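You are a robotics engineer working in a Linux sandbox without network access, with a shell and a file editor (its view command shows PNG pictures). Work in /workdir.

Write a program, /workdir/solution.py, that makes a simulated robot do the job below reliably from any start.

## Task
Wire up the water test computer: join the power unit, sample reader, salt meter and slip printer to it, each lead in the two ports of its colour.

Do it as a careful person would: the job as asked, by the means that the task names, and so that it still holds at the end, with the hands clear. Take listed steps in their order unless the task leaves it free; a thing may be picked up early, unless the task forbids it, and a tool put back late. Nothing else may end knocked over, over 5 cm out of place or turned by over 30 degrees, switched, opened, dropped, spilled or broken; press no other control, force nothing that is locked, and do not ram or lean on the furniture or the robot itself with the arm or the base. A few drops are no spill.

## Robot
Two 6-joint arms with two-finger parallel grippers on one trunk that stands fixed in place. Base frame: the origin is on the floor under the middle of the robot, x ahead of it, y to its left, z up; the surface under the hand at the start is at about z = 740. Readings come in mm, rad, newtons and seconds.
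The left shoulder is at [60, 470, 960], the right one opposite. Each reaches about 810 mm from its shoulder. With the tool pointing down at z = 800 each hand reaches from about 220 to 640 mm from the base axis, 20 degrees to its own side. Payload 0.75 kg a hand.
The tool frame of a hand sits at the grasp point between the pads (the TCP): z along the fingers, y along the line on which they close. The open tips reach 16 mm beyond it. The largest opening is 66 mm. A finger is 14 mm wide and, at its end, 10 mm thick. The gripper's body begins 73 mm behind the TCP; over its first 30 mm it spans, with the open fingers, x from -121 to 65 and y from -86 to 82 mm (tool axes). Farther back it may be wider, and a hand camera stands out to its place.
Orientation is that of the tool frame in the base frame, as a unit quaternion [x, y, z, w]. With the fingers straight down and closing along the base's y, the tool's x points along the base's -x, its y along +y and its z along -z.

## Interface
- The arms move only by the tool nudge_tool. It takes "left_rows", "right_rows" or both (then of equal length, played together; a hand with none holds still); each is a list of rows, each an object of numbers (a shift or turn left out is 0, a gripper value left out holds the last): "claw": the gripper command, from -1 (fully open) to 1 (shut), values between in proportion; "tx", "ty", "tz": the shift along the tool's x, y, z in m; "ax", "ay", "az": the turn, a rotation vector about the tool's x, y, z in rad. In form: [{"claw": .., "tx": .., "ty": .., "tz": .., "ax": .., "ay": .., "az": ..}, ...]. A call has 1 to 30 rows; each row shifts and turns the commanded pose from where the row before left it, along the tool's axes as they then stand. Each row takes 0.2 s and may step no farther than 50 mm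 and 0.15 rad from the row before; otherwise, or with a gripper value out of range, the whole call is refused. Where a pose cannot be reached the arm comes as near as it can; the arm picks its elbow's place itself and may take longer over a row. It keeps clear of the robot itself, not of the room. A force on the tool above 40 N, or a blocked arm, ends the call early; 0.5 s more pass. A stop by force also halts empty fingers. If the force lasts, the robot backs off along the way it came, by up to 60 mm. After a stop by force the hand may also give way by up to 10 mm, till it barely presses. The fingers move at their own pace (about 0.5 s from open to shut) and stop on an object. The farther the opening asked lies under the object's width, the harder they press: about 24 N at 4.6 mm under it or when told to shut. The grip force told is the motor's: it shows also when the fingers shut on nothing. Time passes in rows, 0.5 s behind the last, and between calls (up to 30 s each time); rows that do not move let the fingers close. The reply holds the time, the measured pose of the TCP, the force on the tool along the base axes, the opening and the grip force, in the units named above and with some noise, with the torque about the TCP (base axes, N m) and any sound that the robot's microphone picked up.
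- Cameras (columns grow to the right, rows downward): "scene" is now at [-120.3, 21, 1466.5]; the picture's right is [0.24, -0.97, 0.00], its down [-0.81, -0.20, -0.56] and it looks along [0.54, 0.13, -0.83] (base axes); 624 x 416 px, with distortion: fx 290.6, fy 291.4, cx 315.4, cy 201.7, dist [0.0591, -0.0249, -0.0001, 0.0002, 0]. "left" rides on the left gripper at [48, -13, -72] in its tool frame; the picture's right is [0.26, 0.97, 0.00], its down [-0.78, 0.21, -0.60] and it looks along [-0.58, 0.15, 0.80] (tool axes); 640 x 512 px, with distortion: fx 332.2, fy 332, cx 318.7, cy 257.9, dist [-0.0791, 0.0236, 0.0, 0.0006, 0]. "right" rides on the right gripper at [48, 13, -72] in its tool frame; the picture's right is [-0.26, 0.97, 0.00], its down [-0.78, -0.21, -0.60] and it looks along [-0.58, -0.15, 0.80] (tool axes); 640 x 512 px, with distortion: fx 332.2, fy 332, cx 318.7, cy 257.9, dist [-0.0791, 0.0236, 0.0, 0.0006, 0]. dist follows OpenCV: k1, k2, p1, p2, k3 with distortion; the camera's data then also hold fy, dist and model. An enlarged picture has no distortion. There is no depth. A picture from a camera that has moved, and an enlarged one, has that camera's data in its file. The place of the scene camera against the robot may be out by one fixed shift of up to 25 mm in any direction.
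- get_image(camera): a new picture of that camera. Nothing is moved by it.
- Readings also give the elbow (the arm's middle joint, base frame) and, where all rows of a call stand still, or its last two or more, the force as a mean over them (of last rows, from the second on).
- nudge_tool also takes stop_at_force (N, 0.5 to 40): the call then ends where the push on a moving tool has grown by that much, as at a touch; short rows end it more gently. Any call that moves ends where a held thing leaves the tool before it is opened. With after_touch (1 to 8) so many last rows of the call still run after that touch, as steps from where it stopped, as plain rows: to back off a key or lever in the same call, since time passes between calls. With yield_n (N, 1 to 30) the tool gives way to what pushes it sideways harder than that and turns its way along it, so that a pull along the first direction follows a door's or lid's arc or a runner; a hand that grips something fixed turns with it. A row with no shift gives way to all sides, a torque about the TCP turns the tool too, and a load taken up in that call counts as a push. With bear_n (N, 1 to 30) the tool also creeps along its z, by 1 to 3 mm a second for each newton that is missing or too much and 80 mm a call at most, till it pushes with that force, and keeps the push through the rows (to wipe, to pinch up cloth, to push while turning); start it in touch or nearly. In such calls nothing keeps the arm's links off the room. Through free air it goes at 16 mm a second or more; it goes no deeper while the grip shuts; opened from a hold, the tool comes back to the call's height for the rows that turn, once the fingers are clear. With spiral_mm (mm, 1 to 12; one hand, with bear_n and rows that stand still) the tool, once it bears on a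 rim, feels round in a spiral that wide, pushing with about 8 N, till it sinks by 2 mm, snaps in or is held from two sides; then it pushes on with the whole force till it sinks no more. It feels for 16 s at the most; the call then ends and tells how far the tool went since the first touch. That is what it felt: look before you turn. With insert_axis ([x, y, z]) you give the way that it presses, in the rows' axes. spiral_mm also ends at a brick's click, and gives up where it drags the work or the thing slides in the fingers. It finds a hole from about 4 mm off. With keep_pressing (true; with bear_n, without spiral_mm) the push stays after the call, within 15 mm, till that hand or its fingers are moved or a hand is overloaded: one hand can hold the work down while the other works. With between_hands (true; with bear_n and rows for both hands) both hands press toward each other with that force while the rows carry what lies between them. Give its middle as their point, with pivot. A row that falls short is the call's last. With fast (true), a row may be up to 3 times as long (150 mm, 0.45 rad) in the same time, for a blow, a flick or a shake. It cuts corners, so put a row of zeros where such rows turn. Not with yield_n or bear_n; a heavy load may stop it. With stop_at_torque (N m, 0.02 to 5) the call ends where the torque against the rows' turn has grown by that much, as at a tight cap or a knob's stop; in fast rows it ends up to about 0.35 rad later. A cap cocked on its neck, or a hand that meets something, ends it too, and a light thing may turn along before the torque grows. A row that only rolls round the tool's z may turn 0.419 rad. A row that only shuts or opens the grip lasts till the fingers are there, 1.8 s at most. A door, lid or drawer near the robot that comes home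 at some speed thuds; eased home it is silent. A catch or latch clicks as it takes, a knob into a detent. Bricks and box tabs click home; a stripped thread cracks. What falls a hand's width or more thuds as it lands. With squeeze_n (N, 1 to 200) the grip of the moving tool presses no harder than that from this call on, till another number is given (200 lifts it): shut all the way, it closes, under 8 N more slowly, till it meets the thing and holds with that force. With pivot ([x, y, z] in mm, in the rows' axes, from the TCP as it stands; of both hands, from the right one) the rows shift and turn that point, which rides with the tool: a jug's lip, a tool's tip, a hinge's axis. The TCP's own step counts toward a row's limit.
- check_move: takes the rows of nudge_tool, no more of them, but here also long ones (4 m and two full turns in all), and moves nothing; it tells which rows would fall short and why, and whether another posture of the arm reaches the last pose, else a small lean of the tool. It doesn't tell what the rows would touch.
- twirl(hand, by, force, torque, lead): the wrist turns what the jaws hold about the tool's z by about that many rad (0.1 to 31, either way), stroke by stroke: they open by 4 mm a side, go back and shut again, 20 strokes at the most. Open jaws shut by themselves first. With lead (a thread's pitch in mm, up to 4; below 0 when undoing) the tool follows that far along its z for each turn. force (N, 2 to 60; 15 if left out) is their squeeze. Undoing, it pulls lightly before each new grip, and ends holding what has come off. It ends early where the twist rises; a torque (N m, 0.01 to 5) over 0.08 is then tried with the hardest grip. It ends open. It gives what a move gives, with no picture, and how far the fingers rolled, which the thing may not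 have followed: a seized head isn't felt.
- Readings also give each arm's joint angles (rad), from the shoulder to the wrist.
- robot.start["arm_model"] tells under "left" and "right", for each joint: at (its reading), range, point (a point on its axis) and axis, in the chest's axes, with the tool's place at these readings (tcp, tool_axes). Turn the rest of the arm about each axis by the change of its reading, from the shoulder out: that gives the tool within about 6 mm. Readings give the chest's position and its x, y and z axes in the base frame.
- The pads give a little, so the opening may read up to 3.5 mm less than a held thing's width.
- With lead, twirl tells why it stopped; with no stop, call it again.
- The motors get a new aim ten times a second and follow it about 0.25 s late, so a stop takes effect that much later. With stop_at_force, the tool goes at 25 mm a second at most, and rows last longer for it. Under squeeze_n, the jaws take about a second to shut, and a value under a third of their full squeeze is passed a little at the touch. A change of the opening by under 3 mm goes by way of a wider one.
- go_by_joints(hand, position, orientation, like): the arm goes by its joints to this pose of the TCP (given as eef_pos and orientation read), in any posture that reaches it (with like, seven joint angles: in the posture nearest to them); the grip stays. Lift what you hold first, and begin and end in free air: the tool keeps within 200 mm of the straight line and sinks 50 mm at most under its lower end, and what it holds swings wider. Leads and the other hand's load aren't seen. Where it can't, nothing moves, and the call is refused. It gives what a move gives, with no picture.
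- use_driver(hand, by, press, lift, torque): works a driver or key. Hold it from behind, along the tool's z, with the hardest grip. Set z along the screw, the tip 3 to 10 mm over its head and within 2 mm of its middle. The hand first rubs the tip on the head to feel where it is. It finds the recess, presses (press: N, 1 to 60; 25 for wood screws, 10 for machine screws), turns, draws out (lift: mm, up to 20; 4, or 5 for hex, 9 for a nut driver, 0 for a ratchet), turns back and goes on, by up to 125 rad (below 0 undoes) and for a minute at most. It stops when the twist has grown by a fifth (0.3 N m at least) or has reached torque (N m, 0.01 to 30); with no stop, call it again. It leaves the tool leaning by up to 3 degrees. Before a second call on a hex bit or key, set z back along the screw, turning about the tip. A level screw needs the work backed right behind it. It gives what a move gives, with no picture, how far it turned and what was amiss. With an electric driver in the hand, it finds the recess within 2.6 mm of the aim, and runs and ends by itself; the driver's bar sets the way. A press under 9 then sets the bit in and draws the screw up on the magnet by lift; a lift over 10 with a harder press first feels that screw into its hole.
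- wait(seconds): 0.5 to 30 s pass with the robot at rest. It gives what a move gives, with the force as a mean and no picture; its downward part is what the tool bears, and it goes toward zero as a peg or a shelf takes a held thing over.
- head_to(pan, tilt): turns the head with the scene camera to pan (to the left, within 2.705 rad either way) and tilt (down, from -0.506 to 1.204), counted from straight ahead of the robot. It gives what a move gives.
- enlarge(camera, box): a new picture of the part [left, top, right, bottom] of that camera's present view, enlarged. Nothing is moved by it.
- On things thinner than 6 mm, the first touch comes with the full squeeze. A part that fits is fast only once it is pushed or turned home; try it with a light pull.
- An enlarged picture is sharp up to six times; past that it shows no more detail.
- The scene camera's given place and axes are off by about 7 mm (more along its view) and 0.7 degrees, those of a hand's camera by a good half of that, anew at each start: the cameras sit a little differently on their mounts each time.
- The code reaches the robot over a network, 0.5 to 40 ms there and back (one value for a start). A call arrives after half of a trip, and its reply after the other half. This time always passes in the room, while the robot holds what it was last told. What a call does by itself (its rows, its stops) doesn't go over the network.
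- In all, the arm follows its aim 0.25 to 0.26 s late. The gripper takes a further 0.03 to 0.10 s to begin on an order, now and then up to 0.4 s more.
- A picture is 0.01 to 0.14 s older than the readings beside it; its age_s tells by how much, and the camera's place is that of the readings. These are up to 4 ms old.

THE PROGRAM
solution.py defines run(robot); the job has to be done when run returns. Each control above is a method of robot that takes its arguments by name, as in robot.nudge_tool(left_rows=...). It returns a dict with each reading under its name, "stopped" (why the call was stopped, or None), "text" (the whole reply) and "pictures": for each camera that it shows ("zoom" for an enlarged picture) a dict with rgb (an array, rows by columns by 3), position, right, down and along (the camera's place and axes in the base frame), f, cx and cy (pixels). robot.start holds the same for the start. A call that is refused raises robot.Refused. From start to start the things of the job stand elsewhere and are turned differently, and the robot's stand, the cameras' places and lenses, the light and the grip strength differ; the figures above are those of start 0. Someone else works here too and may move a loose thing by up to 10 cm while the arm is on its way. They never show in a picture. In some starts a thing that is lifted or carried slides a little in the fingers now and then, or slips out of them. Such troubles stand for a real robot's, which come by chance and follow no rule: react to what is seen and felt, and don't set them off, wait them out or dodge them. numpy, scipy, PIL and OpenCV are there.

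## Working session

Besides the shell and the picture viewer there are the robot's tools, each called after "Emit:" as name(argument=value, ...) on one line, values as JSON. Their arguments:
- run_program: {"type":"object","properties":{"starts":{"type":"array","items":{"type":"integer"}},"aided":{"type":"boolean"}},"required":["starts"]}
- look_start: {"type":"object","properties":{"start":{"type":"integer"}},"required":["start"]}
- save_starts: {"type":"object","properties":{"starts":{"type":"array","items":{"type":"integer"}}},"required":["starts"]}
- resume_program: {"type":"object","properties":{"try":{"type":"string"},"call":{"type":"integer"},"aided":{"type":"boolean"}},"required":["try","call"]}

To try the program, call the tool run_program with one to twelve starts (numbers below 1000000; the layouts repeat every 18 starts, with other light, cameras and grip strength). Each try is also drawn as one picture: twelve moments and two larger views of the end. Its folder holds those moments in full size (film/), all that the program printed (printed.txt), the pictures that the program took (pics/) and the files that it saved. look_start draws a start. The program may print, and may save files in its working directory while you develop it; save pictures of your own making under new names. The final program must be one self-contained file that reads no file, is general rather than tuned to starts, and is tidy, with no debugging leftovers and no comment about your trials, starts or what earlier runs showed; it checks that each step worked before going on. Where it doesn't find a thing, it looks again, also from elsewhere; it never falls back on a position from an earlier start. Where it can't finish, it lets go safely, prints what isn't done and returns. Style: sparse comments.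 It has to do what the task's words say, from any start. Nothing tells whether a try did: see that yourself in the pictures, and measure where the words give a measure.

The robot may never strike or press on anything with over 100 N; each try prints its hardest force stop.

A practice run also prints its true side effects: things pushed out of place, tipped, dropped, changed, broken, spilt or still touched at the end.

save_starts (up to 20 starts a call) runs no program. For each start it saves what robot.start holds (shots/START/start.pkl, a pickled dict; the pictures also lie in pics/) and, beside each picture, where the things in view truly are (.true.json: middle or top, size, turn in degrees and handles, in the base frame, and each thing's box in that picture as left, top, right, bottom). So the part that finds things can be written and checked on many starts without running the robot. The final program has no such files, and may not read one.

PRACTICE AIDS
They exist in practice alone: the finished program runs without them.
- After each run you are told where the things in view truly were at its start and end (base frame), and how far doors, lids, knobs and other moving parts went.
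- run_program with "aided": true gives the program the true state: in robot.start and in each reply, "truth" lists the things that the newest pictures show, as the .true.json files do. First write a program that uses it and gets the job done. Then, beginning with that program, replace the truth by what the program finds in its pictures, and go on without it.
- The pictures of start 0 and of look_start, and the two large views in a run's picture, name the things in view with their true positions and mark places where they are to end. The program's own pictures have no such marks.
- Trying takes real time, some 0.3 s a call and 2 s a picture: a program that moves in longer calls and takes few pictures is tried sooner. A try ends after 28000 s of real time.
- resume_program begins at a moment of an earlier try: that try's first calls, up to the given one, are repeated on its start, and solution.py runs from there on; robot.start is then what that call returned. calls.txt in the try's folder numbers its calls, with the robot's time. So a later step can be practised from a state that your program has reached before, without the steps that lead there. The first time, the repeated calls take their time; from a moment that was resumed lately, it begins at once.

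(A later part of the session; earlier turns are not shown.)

View /workdir/v/m.png

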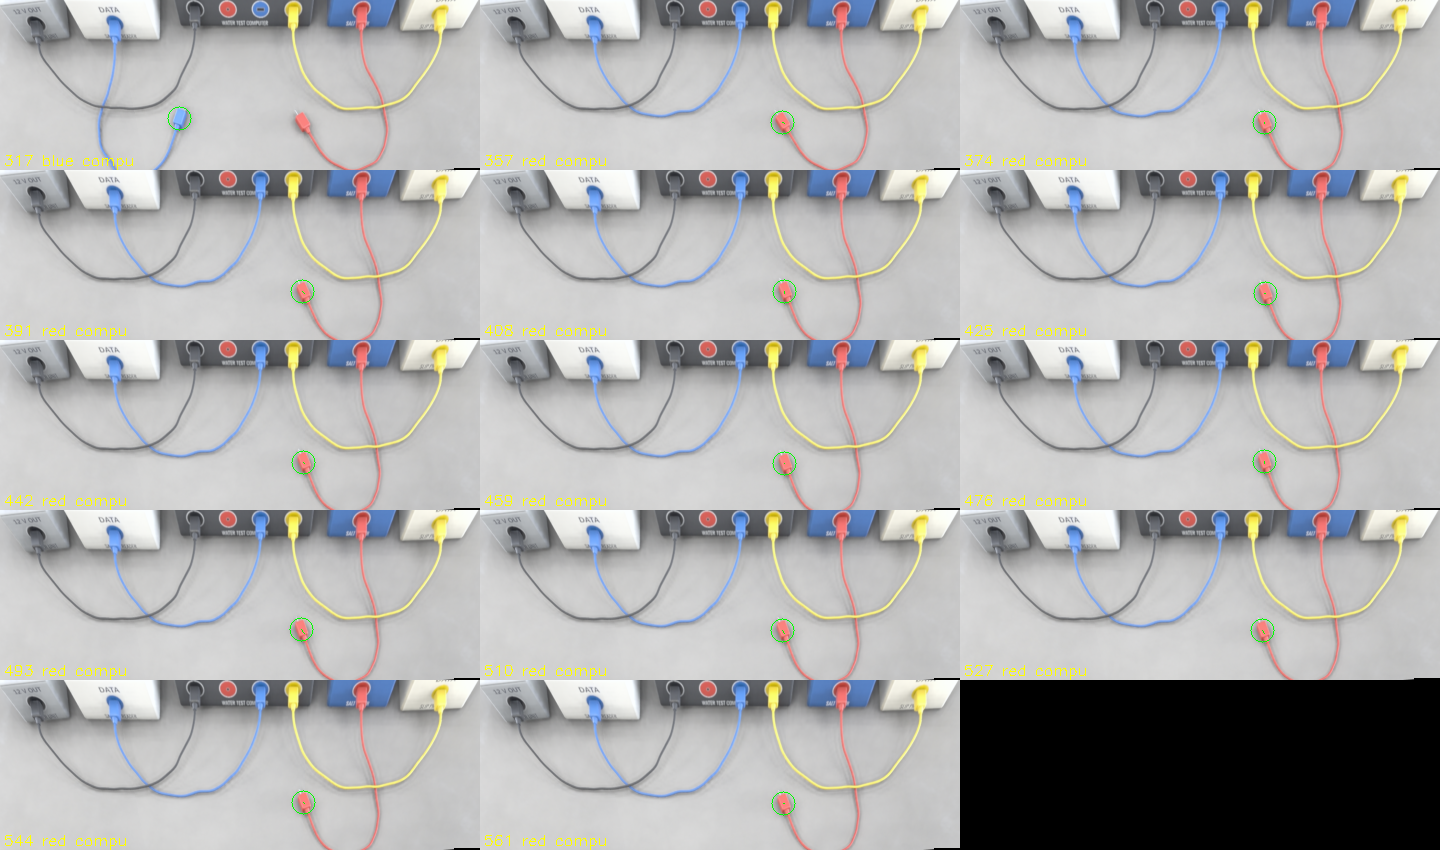

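```bash
cd /workdir && wc -l src/*.py && cat src/f_job.py
```

```text
  124 src/a_geom.py
  512 src/b_vision.py
  217 src/c_arm.py
  232 src/d_bench.py
  403 src/e_hands.py
  282 src/f_job.py
   92 src/z_debug.py
 1862 total


AWKWARD = 10.0
PORT_TILTS = (14, 20, 26, 32, 38, 44)
RELAY_TILTS = (-15, 0, 14, 20, 26, 38)
# A plug that intrudes by more mm than this is moved out of the way.
IN_THE_WAY = 22.0


class Job:
    def __init__(self, robot):
        self.arms = [Arm(robot, side) for side in ("left", "right")]
        self.bench = Bench(robot, self.arms)
        self.order, self.doubtful, self.uppers = [], [], []
        self.untanglings = 0
        self.faults = (Trouble, robot.Refused, ValueError, IndexError, cv2.error)

    def cost(self, arm, tools):
        cost = self.bench.strain(arm, tools)
        return cost + 100 * (cost > AWKWARD)

    def direct_ways(self, plugs, port):
        """Each arm and grasp, with what it costs to take each of these plugs straight to the port."""
        for arm, tilt in itertools.product(self.arms, PORT_TILTS):
            grasp = grasp_frame(tilt)
            tools = [port.place @ shift(-gap) @ grasp for gap in (BODY[0], STAND_OFF + 25)]
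            at_port = self.cost(arm, tools).max() + excess((arm.stretch(arm.frame @ tools[0]) - 0.85) / 0.035)
            if at_port < 150:
                yield at_port + self.cost(arm, plugs @ grasp) + ((tilt - 22) / 16) ** 2, arm, grasp

    def intrusion(self, port, points):
        """By how many mm this port's plug, lying at these points, is in the way of the plugs that go in before it."""
        earlier = self.order[:self.order.index(port)]
        worst = self.bench.intrusion(earlier, points)
        for first in (p for p in earlier if p.colour == port.colour):
            # On the wrong side of its other end, a lead would loop over itself.
            x, y = np.moveaxis(points[..., :2] - first.place[:2, 3], -1, 0)
            worst = np.maximum(worst, SIDE_ROOM + x / 4 - y * np.sign(port.place[1, 3] - first.place[1, 3]))
        return worst

    def relay_grasps(self, plug, limit):
        """Arms and grasps that reach the plug. Close to the plate the fingers may also lean or turn away from it."""
        twists = [(0, 0)] + [(-25, 0), (25, 0), (0, -30), (0, 30)] * int(plug[0, 3] < PLATE_FRONT + 75)
        found = []
        for arm, tilt, flip, (roll, skew) in itertools.product(self.arms, RELAY_TILTS, (0, 180), twists):
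            grasp = turn(roll, 0, skew) @ grasp_frame(tilt, flip)
            cost = self.cost(arm, plug @ grasp)[0]
            if cost < limit:
                found.append((cost + ((tilt - 14) / 16) ** 2 + flip / 90 + (abs(roll) + abs(skew)) / 6, arm, grasp, flip))
        return sorted(found, key=lambda f: f[0])[:24]

    def relay_ways(self, port, wish):
        """Each arm and grasp, with the best spot to lay the port's plug down at and the cost of that."""
        plug = port.plug
        spots, costs, swept = self.bench.clear_spots(plug, port.colour)
        for end in (p.place if p.filled else p.plug for p in self.bench.ports_of(port.colour) if p is not port):
            costs += 0 if end is None else excess((distance(spots, end) - LEAD + 100) / 20)
        costs += distance(spots, plug) / 150
        # A plug stays as it is laid only if it points away from its lead.
        ahead, aside, _ = apply(inv(plug), spots[:, :3, 3]).T
        bearing = heading(plug) + np.degrees(np.arctan2(aside, 130 + np.maximum(ahead, 0)))
        costs += excess((np.abs(wrap(bearing - heading(spots))) - 25) / 25)
        onward = np.min([np.full(len(spots), 300)] + [way[0] for way in self.direct_ways(spots, port)], 0)
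        if wish:
            intrusion = self.intrusion(port, spots[:, :3, 3])
            costs += wish(spots) + 14 * swept + np.minimum(excess(intrusion / 7), 6 + np.abs(intrusion) / 6) + np.minimum(onward / 3, 3)
        else:
            costs += onward + swept + np.clip(self.bench.hemming(spots[:, :3, 3]) - PENNED, 0, 30) / 10
        best = np.argsort(costs)[:1500]
        spots, costs = spots[best], costs[best]
        for at_plug, arm, grasp, flip in self.relay_grasps(plug, 100 + (0 if wish else 3 * AWKWARD)):
            swing = np.abs(wrap(heading(spots) + flip) - wrap(heading(plug) + flip))
            total = costs + 2 * self.cost(arm, spots @ grasp) + 300 * (swing > 160)
            yield at_plug + total.min() + 6 + 5 * port.relays, arm, grasp, spots[np.argmin(total)]

    def plan(self, port, wish=None):
        """How to take the port's plug to the port or, with a wish, to the spot on the table that costs least by it.

        Gives the port, the arm, its grasp, and the spot if the plug is to be laid down; None if no arm reaches.
        """
        plug = port.plug
        ways = [] if wish else [(cost[0], arm, grasp, None) for cost, arm, grasp in self.direct_ways(plug[None], port)
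                                if cost[0] < 100 + 3 * AWKWARD]
        if min((way[0] for way in ways), default=np.inf) > 7 or port.failures > 2:
            ways += self.relay_ways(port, wish)
        luck = np.random.default_rng(port.failures)
        ways.sort(key=lambda way: way[0] + luck.uniform(0, 2 * port.failures))
        for cost, arm, grasp, spot in ways[:10]:
            goal = port.place @ shift(-BODY[0]) if spot is None else spot
            start, end = (arm.frame @ T @ grasp for T in (plug, goal))
            if arm.can_follow([raised(start, 60), start, raised(start, 60), raised(end, 30), end]):
                note("plan", str(port), plug, arm.side, "tilt", np.degrees(np.arcsin(grasp[0, 2])), "cost", cost, "spot", spot, "wish" if wish else "")
                port.relays += spot is not None and not wish
                port.failures += spot is not None and port.relays > 3
                port.waits += bool(wish)
                return port, arm, grasp, spot
        return None

    def carrying_height(self, port):
        """Lifted high, a lead that is in at its other end does not sweep the table, but it lifts what lies across it."""
        other, = (p for p in self.bench.ports_of(port.colour) if p is not port)
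        across = self.bench.hemming(other.place[:3, 3]) > SIDE_ROOM and self.bench.hemming(port.plug[:3, 3]) < PENNED
        return HIGH if other.filled and not across else CRUISE

    def carry(self, port, arm, grasp, spot):
        try:
            if port.failures and spot is None:
                register(self.bench, arm, port.place[1, 3])
            foremost = BODY[0] - 7.5 - front_edge(grasp) if spot is None else 5
            Pick(self.bench, arm, port.colour, arm.frame @ port.plug, grasp).take(foremost, port.failures)
            if spot is None:
                Insertion(self.bench, arm, port, grasp).run(self.carrying_height(port))
            else:
                lay_down(arm, spot, self.carrying_height(port))
                port.last_plug = spot
        except self.faults:
            port.failures += 1
            raise

    def assign(self, colour):
        """Gives the open ports of a colour their plugs, and tells both ports, the one nearer to the plugs first."""
        plugs = self.bench.loose[colour]
        near, far = sorted(self.bench.ports_of(colour), key=lambda p: (not p.filled, sum(distance(p.place, T) ** 2 for T in plugs)))
        side = np.sign(far.place[1, 3] - near.place[1, 3])
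        skip = near.filled or len(plugs) == 1 and distance(far.last_plug, plugs[0]) < distance(near.last_plug, plugs[0])
        plugs = [None] * int(skip) + sorted(plugs, key=lambda T: side * T[1, 3] - 0.3 * T[0, 3]) + [None] * 2
        for port, plug in zip((near, far), plugs):
            port.plug, port.last_plug = plug, port.last_plug if plug is None else plug
        return near, far

    def arrange(self):
        """Gives each port its turn.

        The inner devices' leads go in at one end first and are completed last. In between, the outer leads
        are laid across them one after the other, so that no loose plug has to be taken from under a lead.
        """
        bench = self.bench
        middle = np.mean([p.place[1, 3] for p in bench.ports if p.on_computer])
        pairs = sorted((self.assign(c) for c in COLOURS if bench.ports_of(c)), key=lambda pair: max(abs(p.place[1, 3] - middle) for p in pair))

        def hindrance(pair):
            others = [p.plug[:3, 3] for outer in pairs[2:] for p in outer if p not in pair and p.plug is not None]
            return (-sum(p.filled for p in pair), sum(p.plug is None for p in pair),
                    max(bench.intrusion(pair, np.reshape(others, (-1, 3))), default=0))

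        order = [near for near, _ in pairs[:2]] + [p for pair in sorted(pairs[2:], key=hindrance) for p in pair]
        order += [far for _, far in pairs[1::-1]]
        self.order = sorted(order, key=lambda p: 0 if p.filled else p.failures // 3)

    def toward(self, port):
        """The next move toward plugging this port: first the plugs that are in its way are moved off."""
        later = [p for p in self.order[self.order.index(port) + 1:] if p.plug is not None and p.waits + p.failures < 4]
        for other in sorted(later, key=lambda p: p.colour != port.colour):
            own = [p for p in self.order[:self.order.index(other)] if p.colour == port.colour]
            in_way = lambda T: self.intrusion(other, T[:3, 3]) if other.colour == port.colour else self.bench.intrusion(own, T[:3, 3])
            if in_way(other.plug) > IN_THE_WAY:
                move = self.plan(other, lambda spots: 0)
                if move and in_way(move[-1]) < in_way(other.plug) - IN_THE_WAY:
                    return move
                note("not moved", str(other), in_way(other.plug))
        return self.plan(port)

    def far_pair(self):
        """The inner ports of the two leads that end up wide apart: hooked together, these would not reach."""
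        for left, right in itertools.permutations(filter(None, map(self.bench.ports_of, COLOURS)), 2):
            if left[0].place[1, 3] - right[1].place[1, 3] > 100:
                return left[0], right[1]
        return ()

    def untangle(self, left, right):
        """The move that takes the upper of two crossed leads off the lower, if they are crossed."""
        if left.plug is None or right.plug is None or self.untanglings > 8:
            return None
        self.untanglings += 1
        if left.plug[0, 3] > right.plug[0, 3]:
            overlap = (inv(left.plug) @ right.plug)[1, 3]
        else:
            overlap = -(inv(right.plug) @ left.plug)[1, 3]
        if not self.uppers and self.untanglings < 3:
            plausible = lambda count: overlap > -20 if count % 2 else overlap <= 0
            uppers = self.bench.crossings((left.colour, right.colour), (left.plug, right.plug), plausible)
            crossed = overlap + 20 * (len(uppers) % 2) > 0
            # The black lead is seen more surely where it lies on top.
            self.uppers = sorted(uppers, key=lambda colour: colour != "black")[:1] if crossed else uppers[:2]
        else:
            crossed = overlap > 0
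            self.uppers = self.uppers if len(self.uppers) % 2 == crossed else self.uppers[1:]
        uppers = self.uppers
        note("untangle", uppers, overlap)
        if not crossed and len(set(uppers)) < 2:
            self.untanglings = np.inf
            return None
        upper, lower = (right, left) if uppers[:1] == [right.colour] else (left, right)
        side = 1 if (upper is left) == crossed else -1
        if crossed and len(set(uppers)) < 2 and side * (upper.place[1, 3] - lower.plug[1, 3]) > 40:
            return self.toward(upper)
        beyond = lambda spots: side * (inv(lower.plug) @ spots)[..., 1, 3]
        outer, = (p for p in self.bench.ports_of(upper.colour) if p is not upper)
        if crossed and outer.plug is not None and beyond(outer.plug) < 100 and outer.waits < 3:
            return self.plan(outer, lambda spots: excess((130 - beyond(spots)) / 4))
        return self.plan(upper, lambda spots: ((beyond(spots) - 55) / 7) ** 2)

    def next_move(self):
        self.bench.survey()
        self.arrange()
        port = next((p for p in self.order if p.plug is not None and p.failures < 10), None)
        if port is None:
            return None
        pair = self.far_pair()
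        move = port in pair and self.untangle(*pair) or self.toward(port)
        if move is None:
            port.failures += 1
            raise Trouble(f"no arm reaches the {port.colour} plug")
        return move

    def plug_in(self):
        idle = 0
        for _ in range(70):
            try:
                move = self.next_move()
                if move:
                    self.carry(*move)
            except self.faults as trouble:
                print(f"Trouble: {trouble}.")
                if not isinstance(trouble, Trouble): note("EXCEPTION", __import__("traceback").format_exc())
                self.clear_hands()
                continue
            idle = 0 if move else idle + 1
            if idle > 2 or idle and all(p.filled for p in self.bench.ports):
                return

    def clear_hands(self):
        for arm in self.arms:
            recover(self.bench, arm)

    def inspect(self):
        """Goes over all plugs that are in, since a tug on a lead loosens a plug without a sound."""
        self.doubtful = []
        for arm in self.arms:
            for port in sorted(self.bench.ports, key=lambda p: arm.sign * p.place[1, 3]):
                try:
                    if port.filled and port.insertion.arm is arm and not port.insertion.inspect():
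                        self.doubtful.append(port)
                except self.faults as trouble:
                    print(f"Trouble: {trouble}.")
                    if not isinstance(trouble, Trouble): note("EXCEPTION", __import__("traceback").format_exc())
                    self.doubtful.append(port)
                    recover(self.bench, arm)
            recover(self.bench, arm)
        return not self.doubtful

    def work(self):
        bench = self.bench
        for arm in self.arms:
            arm.park()
        for arm in self.arms:
            arm.calibrate()
            arm.park()
        bench.find_ports()
        for arm in self.arms:
            register(bench, arm, 190 * arm.sign)
            arm.park()
        for _ in range(3):
            self.plug_in()
            if self.inspect():
                return

    def report(self):
        missing = [str(p) for p in self.bench.ports if not p.filled or p in self.doubtful]
        missing += [f"the {c} ports (not found)" for c in COLOURS if not self.bench.ports_of(c)]
        print("Not done: no plug is surely home in " + ", ".join(missing) + "." if missing else "All four leads are plugged in.")


def run(robot):
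    job = Job(robot)
    try:
        job.work()
    except job.faults as trouble:
        print(f"Trouble: {trouble}.")
        if not isinstance(trouble, Trouble): note("EXCEPTION", __import__("traceback").format_exc())
    job.clear_hands()
    job.report()
```

```bash
cd /workdir && cat src/e_hands.py
```

```text
STAND_OFF = 50.0
HOME_GAP = 0.95
# Openings read on a plug that lies flat, and on one that lies on its side.
FLAT, ON_SIDE = (15.6, 18.0), (12.5, 15.6)
OPENING = 27
# Places along a plug at which to grip it, and the square mm of leads there that count as none.
PLACES = np.arange(-23, 32, 2.0)
CLEAR = 10.0


def grasp_frame(tilt, flip=0):
    """The tool's pose in the plug's frame."""
    return shift(-1, 0, -2.5) @ hand_axes(flip, tilt) @ shift(z=-16)


def front_edge(grasp):
    """How far forward in the plug's frame the fingers reach, up to the height of a device."""
    return apply(grasp, [[-7, 0, 16], [-28, 0, -44]])[:, 0].max()


def register(bench, arm, near):
    """Ties the arm's frame to the scene camera's by looking at a free port near this y."""
    for port in sorted((p for p in bench.ports if not p.filled), key=lambda p: abs(p.place[1, 3] - near))[:3]:
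        stands = [port.place @ shift(-95, 0, 35) @ hand_axes(0, tilt) for tilt in (20, 35)]
        costs = bench.strain(arm, stands)
        if costs.min() > AWKWARD:
            continue
        arm.travel(arm.frame @ stands[int(costs[0] > costs[1] + 2)], opening=66)
        guess = arm.frame @ port.place
        fit = fit_port(arm.look(guess[:3, 3], 70), port.colour, guess, 40, (30, 30, 30, 5, 5, 10))
        note("register", arm.side, fit.pose[:3, 3] - port.place[:3, 3], fit.support)
        if fit.support > 0.7:
            arm.frame = pose(fit.pose[:3, 3] - port.place[:3, 3])
            port.place = pose(port.place[:3, 3]) @ turn(z=heading(fit.pose))
            return


class Pick:
    """Taking one plug. Poses are in the arm's frame."""

    def __init__(self, bench, arm, colour, guess, grasp):
        self.bench, self.arm, self.colour, self.plug, self.grasp = bench, arm, colour, guess, grasp
        self.limit = max(AWKWARD, self.strain(self.at())[0]) + AWKWARD / 2

    def at(self, x=-1, y=0, z=0):
        return self.plug @ shift(x + 1, y, z) @ self.grasp

    def lying(self):
        """The plug's pose in the scene camera's frame, which knows the table's height better."""
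        return on_the_table(inv(self.arm.frame) @ self.plug)

    def strain(self, *tools):
        return self.bench.strain(self.arm, self.lying() @ inv(self.plug) @ np.array(tools))

    def reaches(self, *tools):
        return self.strain(*tools) < self.limit

    def sight(self):
        """Finds the plug from above, and tells how many square mm of leads are in the fingers' way along it."""
        bench, arm, guess = self.bench, self.arm, self.plug
        for radius in (70, 160):
            view = arm.look(guess[:3, 3], radius)
            near = lambda p: np.linalg.norm(p - guess[:3, 3]) < 0.7 * radius and bench.on_table(apply(inv(arm.frame), p))
            found = [f for f in search_plugs(view, self.colour, near, guess) if f[0] > 0.5]
            if found:
                break
        else:
            bench.sightings.append((self.colour, self.lying(), False))
            raise Trouble(f"no {self.colour} plug lies where it was seen")
        score, plug = max(found, key=lambda f: f[0] - distance(f[1], guess) / 250)
        fit = fit_plug(view, self.colour, plug, (6, 6, 6, 4, 4, 10))
        self.plug = level(fit.pose) if fit.support > 0.4 else plug
        note("plug", self.colour, score, fit.support, to_vector(inv(guess) @ fit.pose))
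        if distance(self.plug, guess) > 45 or abs(heading(inv(guess) @ self.plug)) > 70 or not self.reaches(self.at())[0]:
            bench.sightings.append((self.colour, self.lying(), True))
            raise Trouble(f"the {self.colour} plug lies otherwise than it seemed")
        shadow = lead_shadow(view, self.colour, self.plug)
        arm.move(self.at(z=24), opening=OPENING, rest=2)
        view = arm.look(self.plug[:3, 3], 42)
        fit = fit_plug(view, self.colour, self.plug, (3, 3, 3, 4, 5, 4))
        if fit.support > 0.4:
            self.plug = level(fit.pose)
        shadow = np.minimum(shadow, lead_shadow(view, self.colour, self.plug))
        clutter = 13 * ndimage.uniform_filter1d(shadow.sum(1), 13, 0).max(1)
        note("plug2", to_vector(inv(self.plug) @ fit.pose), fit.support, "clutter", clutter[7:63:4].astype(int).tolist())
        return np.interp(PLACES, AROUND[:, 0, 0, 0], clutter)

    def close(self, x, y=0, z=0, wider=0):
        arm, target = self.arm, self.at(x, y, z)
        for opening in OPENING + wider + 2 * abs(y) + np.array([0, 12]):
            arm.move(self.at(x, y, 24), self.at(x, y, z + 4), opening=opening, rest=1)
            arm.move(target, rest=2)
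            miss = arm.tool[:3, 3] - target[:3, 3]
            note("miss", miss)
            # A finger that lands on the plug stays 10 mm too high, one that meets the table less.
            if miss[2] < 8:
                break
        if np.any(np.abs(miss) > (2.2, 2.2, 1.3)):
            arm.move(raised(target, miss[2] * (miss[2] > 4)), rest=2)
        if arm.grip(0):
            arm.grip(opening)
            arm.move(self.at(x, y, 3))
            arm.grip(0)
        note("grip", x, y, arm.width)

    def hold(self):
        """The pads have centred the plug and squared it up."""
        off = to_vector(self.grasp @ inv(self.arm.tool) @ self.plug)
        self.arm.held = inv(self.grasp) @ from_vector(off * [1, 0, 1, 0, 1, 0])
        self.arm.taken = self.lying(), self.colour

    def let_go(self):
        self.arm.grip(30)
        self.arm.move(raised(self.arm.tool, 55))
        self.arm.grip(62)

    def draw_back(self, x, veer=0):
        """Slides the gripped plug out from under what lies on it."""
        ends = [self.plug @ shift(-45 * share, 30 * veer * share) @ turn(z=-25 * veer * share) for share in (1, 0.7, 0.4)]
        tool = shift(x + 1, 0, 2) @ self.grasp
        self.plug = next((end for end in ends if self.reaches(end @ tool)[0]), self.plug)
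        self.arm.move(self.plug @ tool, pace=10, free=False)

    def topple(self, side):
        """Pushes a plug that lies on its side over by its upper edge."""
        self.arm.grip(40)
        self.arm.move(self.at(z=7), rest=1)
        self.arm.move(self.at(y=28 * side, z=7), pace=6, free=False)
        self.arm.move(self.at(y=20 * side, z=10), self.at(z=55))
        self.arm.grip(62)

    def take(self, foremost, luck):
        arm, askew, lower, towed_from, shunned = self.arm, 0, 0, None, np.zeros(len(PLACES))
        # Fingers that do not close square to the plug need more room and may hold it by its edges.
        skew, _, roll = np.abs(self.grasp[:3, 1])
        arm.travel(self.at(z=55), opening=62)
        for attempt in range(7):
            clutter = self.sight()
            # Dragging near a finished lead could pull that lead out.
            hemming = self.bench.hemming(self.lying()[:3, 3])
            side, penned = (-1) ** (attempt + luck), hemming > PENNED
            no_tow = penned or towed_from is not None and distance(towed_from, self.plug) < 12
            cost = np.maximum(clutter - CLEAR, 0) + np.abs(PLACES + 3) / 8 + (4 + 100 * no_tow) * (PLACES < -7) + shunned
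            best = np.argmin(cost + 1000 * ((PLACES > foremost) | ~self.reaches(*(self.at(x) for x in PLACES))))
            x = PLACES[best]
            self.close(x, 6 * side * askew, -lower, 24 * skew)
            flat, beset = FLAT[0] <= arm.width < FLAT[1] + 24 * skew + 12 * roll, clutter[best] > 3 * CLEAR
            askew = int(arm.width > FLAT[1] and clutter[best] < CLEAR)
            lower = min(lower + 3 * (arm.width < 3), 5)
            if flat and x >= -7 and (no_tow or not beset or attempt > 2):
                self.hold()
                self.bench.sightings = [s for s in self.bench.sightings if s[0] != self.colour or not s[2]]
                if clutter[PLACES > x].max() > 1.5 * CLEAR and not penned:
                    note("DRAW BACK")
                    self.draw_back(x)
                return
            towed_from = None
            if x >= -7 and ON_SIDE[0] < arm.width < ON_SIDE[1]:
                note("TOPPLE")
                self.topple(side)
                continue
            if flat or hemming < 0 and arm.width > 3 and (arm.width < FLAT[1] or attempt > 1):
                note("TOW")
                towed_from = self.plug
                self.draw_back(x, side * (beset or attempt > 1))
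                shunned[:] = 0
            else:
                shunned += 12 * (np.abs(PLACES - x) < 5) * (arm.width > 3)
            self.let_go()
        raise Trouble(f"the fingers did not close cleanly on the {self.colour} plug")


def lay_down(arm, spot, height=CRUISE):
    target = arm.frame @ spot @ inv(arm.held)
    arm.travel(raised(target, 10), height=height)
    arm.move(raised(target, -1.5), pace=6, free=False)
    arm.drive([arm.tool])
    arm.grip(30)
    arm.move(raised(arm.tool, 40))


class Insertion:
    """Putting the held plug into a port. Places are those of the pin's tip in the port's frame."""

    # Deeper than this, the tip is in the hole and not on the face.
    ENTERED = 4.0

    def __init__(self, bench, arm, port, grasp):
        self.bench, self.arm, self.port, self.colour, self.grasp = bench, arm, port, port.colour, grasp
        self.place = arm.frame @ port.place
        self.length = PIN[port.colour][0]
        self.pin = shift(BODY[0] + self.length)

    def at(self, x, y=0, z=0):
        return self.place @ shift(x, y, z) @ inv(self.arm.held @ self.pin)

    def tip(self):
        return (inv(self.place) @ self.arm.tool @ self.arm.held @ self.pin)[:3, 3]

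    def find_port(self):
        """Looks for the port, which may have shifted and turned, from one stand after another."""
        arm, fits = self.arm, []
        for side, radius, reach in ((0, 50, 16), (15, 80, 28), (-15, 80, 28)):
            if side:
                arm.move(self.at(-STAND_OFF, side, -14))
            view = arm.look(self.place[:3, 3], radius)
            view.hide_plug(arm.tool @ arm.held, self.colour)
            for yaw in (0, -15, 15):
                fits.append(fit_port(view, self.colour, self.place @ turn(z=yaw), reach, (reach, reach, reach, 3, 3, 6)))
                note("port", to_vector(inv(self.place) @ fits[-1].pose), fits[-1].support, fits[-1].count)
                if fits[-1].support > 0.85 and fits[-1].count > 60:
                    return fits[-1].pose
        best = max(fits, key=lambda fit: fit.support * min(fit.count, 70))
        if best.support < 0.55:
            raise Trouble(f"{self.port} is not where it was seen")
        return best.pose

    def find_held(self):
        """Finds how the plug sits in the fingers, from lower down if it merges with the disc behind it."""
        arm, found = self.arm, [(0.45, self.arm.held)]
        for lower in (False, True):
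            if lower:
                arm.move(self.at(-STAND_OFF, 0, -17))
            plug = arm.tool @ arm.held
            fit = fit_held(arm.look(plug[:3, 3], 36), self.colour, plug, search=True)
            note("held", to_vector(inv(plug) @ fit.pose), fit.support, fit.count)
            found.append((fit.support, inv(arm.tool) @ fit.pose))
            if fit.support > 0.78:
                break
        return max(found, key=lambda f: f[0])[1]

    def approach(self, height):
        """Goes to the stand-off, and checks there that the plug can go in as it is held."""
        arm, port = self.arm, self.port
        arm.travel(self.at(-STAND_OFF, 0, -5), height=height)
        arm.held = self.find_held()
        self.place = self.find_port()
        port.place = pose(port.place[:3, 3]) @ turn(z=heading(self.place))
        off = to_vector(self.grasp @ arm.held)
        strain = self.bench.strain(arm, port.place @ inv(level(self.place)) @ self.at(self.length))[0]
        askew = max(-off[2] / 7, abs(off[4]) / 0.3) > 1 + port.failures / 4
        note("front edge", front_edge(inv(arm.held)))
        if askew or strain > (2 + port.failures) * AWKWARD or front_edge(inv(arm.held)) > BODY[0] - 2:
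            raise Trouble(f"the {self.colour} plug sits badly in the fingers")

    def sight(self):
        """Renews the places of plug and port from one picture of both."""
        arm, gap = self.arm, -self.tip()[0]
        view = arm.look(apply(self.place, [-16 - gap / 2, 0, 0]), 34 + gap / 2)
        plug = arm.tool @ arm.held
        fit = fit_held(view, self.colour, plug)
        if fit.support < 0.4:
            fit = fit_held(view, self.colour, plug, search=True)
        slid = distance(plug @ self.pin, fit.pose @ self.pin)
        note("held", to_vector(inv(plug) @ fit.pose), fit.support, fit.count, slid)
        if fit.support > 0.7 and slid > 1.2:
            arm.held = inv(arm.tool) @ fit.pose
        view.hide_plug(arm.tool @ arm.held, self.colour)
        fit = fit_port(view, self.colour, self.place, 5, (4, 4, 4, 2, 2, 2), 20)
        note("near", to_vector(inv(self.place) @ fit.pose), fit.support, fit.count, "tip", to_vector(inv(fit.pose) @ arm.tool @ arm.held @ self.pin))
        if fit.support < 0.7:
            wide = fit_port(view, self.colour, self.place, 16, (10, 16, 16, 2, 2, 2))
            note("wide", to_vector(inv(self.place) @ wide.pose), wide.support, wide.count)
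            fit = wide if wide.support > 0.85 else fit
        if fit.support > 0.55:
            self.place = fit.pose

    def push(self, x, y, z, pace=3):
        """A stretched arm's own friction may trip the force stop, which does no harm here."""
        try:
            self.arm.move(self.at(x, y, z), pace=pace, rest=2, free=False)
        except Trouble:
            if self.arm.held is None:
                raise

    def enter(self, width):
        """Presses the pin lightly on the face and steers it round the mouth till it goes in."""
        trim, last = np.array([0, 0.4]), np.inf
        for step, aim in enumerate(np.vstack([np.zeros((3, 2)), width * ring(7)[[2, 4, 6, 1, 3, 5, 0]] * [1, 1.3]])):
            x, *across = self.tip()
            if x > min(self.length - 4, 6.5):
                return
            if x < max(self.ENTERED - 0.8, last + 0.3):
                trim = np.clip(0.7 * trim + 0.6 * (aim - across), -3, 3) if step else trim
                across = aim + trim
            self.push(max(x, 0.5) + min(3.4 + 0.3 * step, 5), *across)
            last = x
            note("enter", self.tip(), self.arm.force)

    def seat(self, tries=6):
        """Pushes on along the hole, harder and rocking at each stall, till the plug has snapped in and is home."""
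        arm, stalls, after, line = self.arm, 0, 0, self.tip()[1:]
        while stalls < tries and after < 2:
            x, *across = self.tip()
            if x > self.length + 5 + 2 * arm.snapped or after and x > self.length + 2.5:
                break
            if np.abs(across - line).max() > 4 and not arm.snapped:
                break
            after += arm.snapped
            y, z = across if arm.snapped else (across + line) / 2
            rock = (stalls > 1 and not arm.snapped) * (-1) ** stalls
            self.push(x + 4.8 + stalls * (0.5 if arm.snapped else 1.1), y + 0.6 * rock, z, pace=8)
            note("seat", self.tip(), arm.force, arm.snapped)
            stalls += self.tip()[0] < x + 1.0 and not arm.snapped

    def release(self):
        arm = self.arm
        self.port.filled = True
        arm.drive([arm.tool])
        arm.grip(30)
        arm.move(raised(arm.tool, 45))

    def run(self, height):
        arm = self.arm
        arm.snapped = False
        self.approach(height)
        for attempt in range(3):
            for x in (-22, -8, -1):
                arm.move(self.at(x, 0, 0.3), pace=8, rest=2)
                self.sight()
            self.enter(0.7 + 0.55 * attempt)
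            self.sight()
            if self.tip()[0] > self.ENTERED and np.abs(self.tip()[1:]).max() < 4:
                self.seat()
            if arm.snapped:
                drift = self.place[:3, 3] - (arm.frame @ self.port.place)[:3, 3]
                arm.frame = pose(np.clip(drift / 2, -3, 3)) @ arm.frame
                self.port.insertion = self
                return self.release()
            note("BACK OUT")
            depth, *across = self.tip()
            # A pin that stalled this early was still on the face, which is farther off than it looked.
            if self.ENTERED < depth < self.ENTERED + 3:
                self.pin = self.pin @ shift(2 - depth)
            self.push(-6, *across)
        raise Trouble(f"the plug did not snap into {self.port}")

    def gap(self, back=0, height=50):
        """Looks from above how far the plug stands off the face, which may have shifted and turned; and how sure that is."""
        arm = self.arm
        for radius, reach, yaws in ((45, 10, [0]), (90, 45, range(-24, 25, 8)), (45, 10, [0, -5, 5])):
            plug = self.place @ shift(-BODY[0])
            stand = plug @ shift(-back) @ self.grasp
            arm.travel(raised(stand, 50), opening=62)
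            if back:
                arm.move(raised(stand, height))
            view = arm.look(plug[:3, 3], radius)
            fits = [fit_seated(view, self.colour, self.place @ turn(z=yaw), reach) for yaw in yaws]
            rim, fit = max(fits, key=lambda pair: pair[0].support + pair[1].support)
            gap = max(front_gap(view, rim.pose), -(inv(rim.pose) @ fit.pose)[0, 3] - BODY[0])
            note("inspect", str(self.port), "gap", gap, rim.support, rim.count, fit.support, to_vector(inv(self.place) @ rim.pose), to_vector(inv(rim.pose) @ fit.pose)[1:], height)
            if rim.support > 0.7:
                self.place = pose(rim.pose[:3, 3]) @ turn(z=heading(rim.pose) - heading(self.place)) @ pose(axes=self.place[:3, :3])
            if rim.support > 0.8 and radius < 90:
                return gap, fit.support
        raise Trouble(f"{self.port} is not where it was")

    def inspect(self):
        """Looks whether the plug is still home. If not, presses it home, or takes it away if it hangs by its pin."""
        arm = self.arm
        for attempt in range(3):
            gap, support = self.gap()
            if gap < HOME_GAP + 0.25 * attempt or attempt == 2:
                return gap < HOME_GAP + 0.5
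            self.gap(14, 18)
            hangs = gap > 4.5 and support < 0.45
            pick = Pick(self.bench, arm, self.colour, self.place @ shift(-BODY[0] - min(gap, 8)), self.grasp)
            pick.close(-3 + 2 * attempt, z=-9 if hangs else -3, wider=7)
            if not FLAT[0] <= arm.width < FLAT[1] + 0.5 + 4 * hangs:
                self.port.filled = arm.width > 3 or support > 0.5
                pick.let_go()
                if not self.port.filled:
                    return False
                continue
            self.port.filled = arm.snapped = False
            pick.hold()
            if hangs:
                raise Trouble(f"the plug hung out of {self.port}")
            self.seat(3 + 3 * attempt)
            self.release()


def recover(bench, arm):
    """Lays down whatever is held, clear of devices and leads, and parks the arm."""
    try:
        if arm.held is not None:
            plug = inv(arm.frame) @ level(arm.tool @ arm.held)
            back = shift(min(0, -75 - bench.depth(plug[:3, 3])))
            arm.move(back @ arm.tool, pace=8)
            spots, costs, _ = bench.clear_spots(*arm.taken)
            costs += (distance(spots, on_the_table(shift(-30) @ back @ plug)) / 45) ** 2
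            costs += (wrap(heading(spots) - heading(plug)) / 30) ** 2 + bench.strain(arm, spots @ inv(arm.held))
            lay_down(arm, spots[np.argmin(costs)])
    except Trouble:
        pass
    for _ in range(3):
        try:
            arm.grip(34)
            return arm.park()
        except Trouble:
            continue
```

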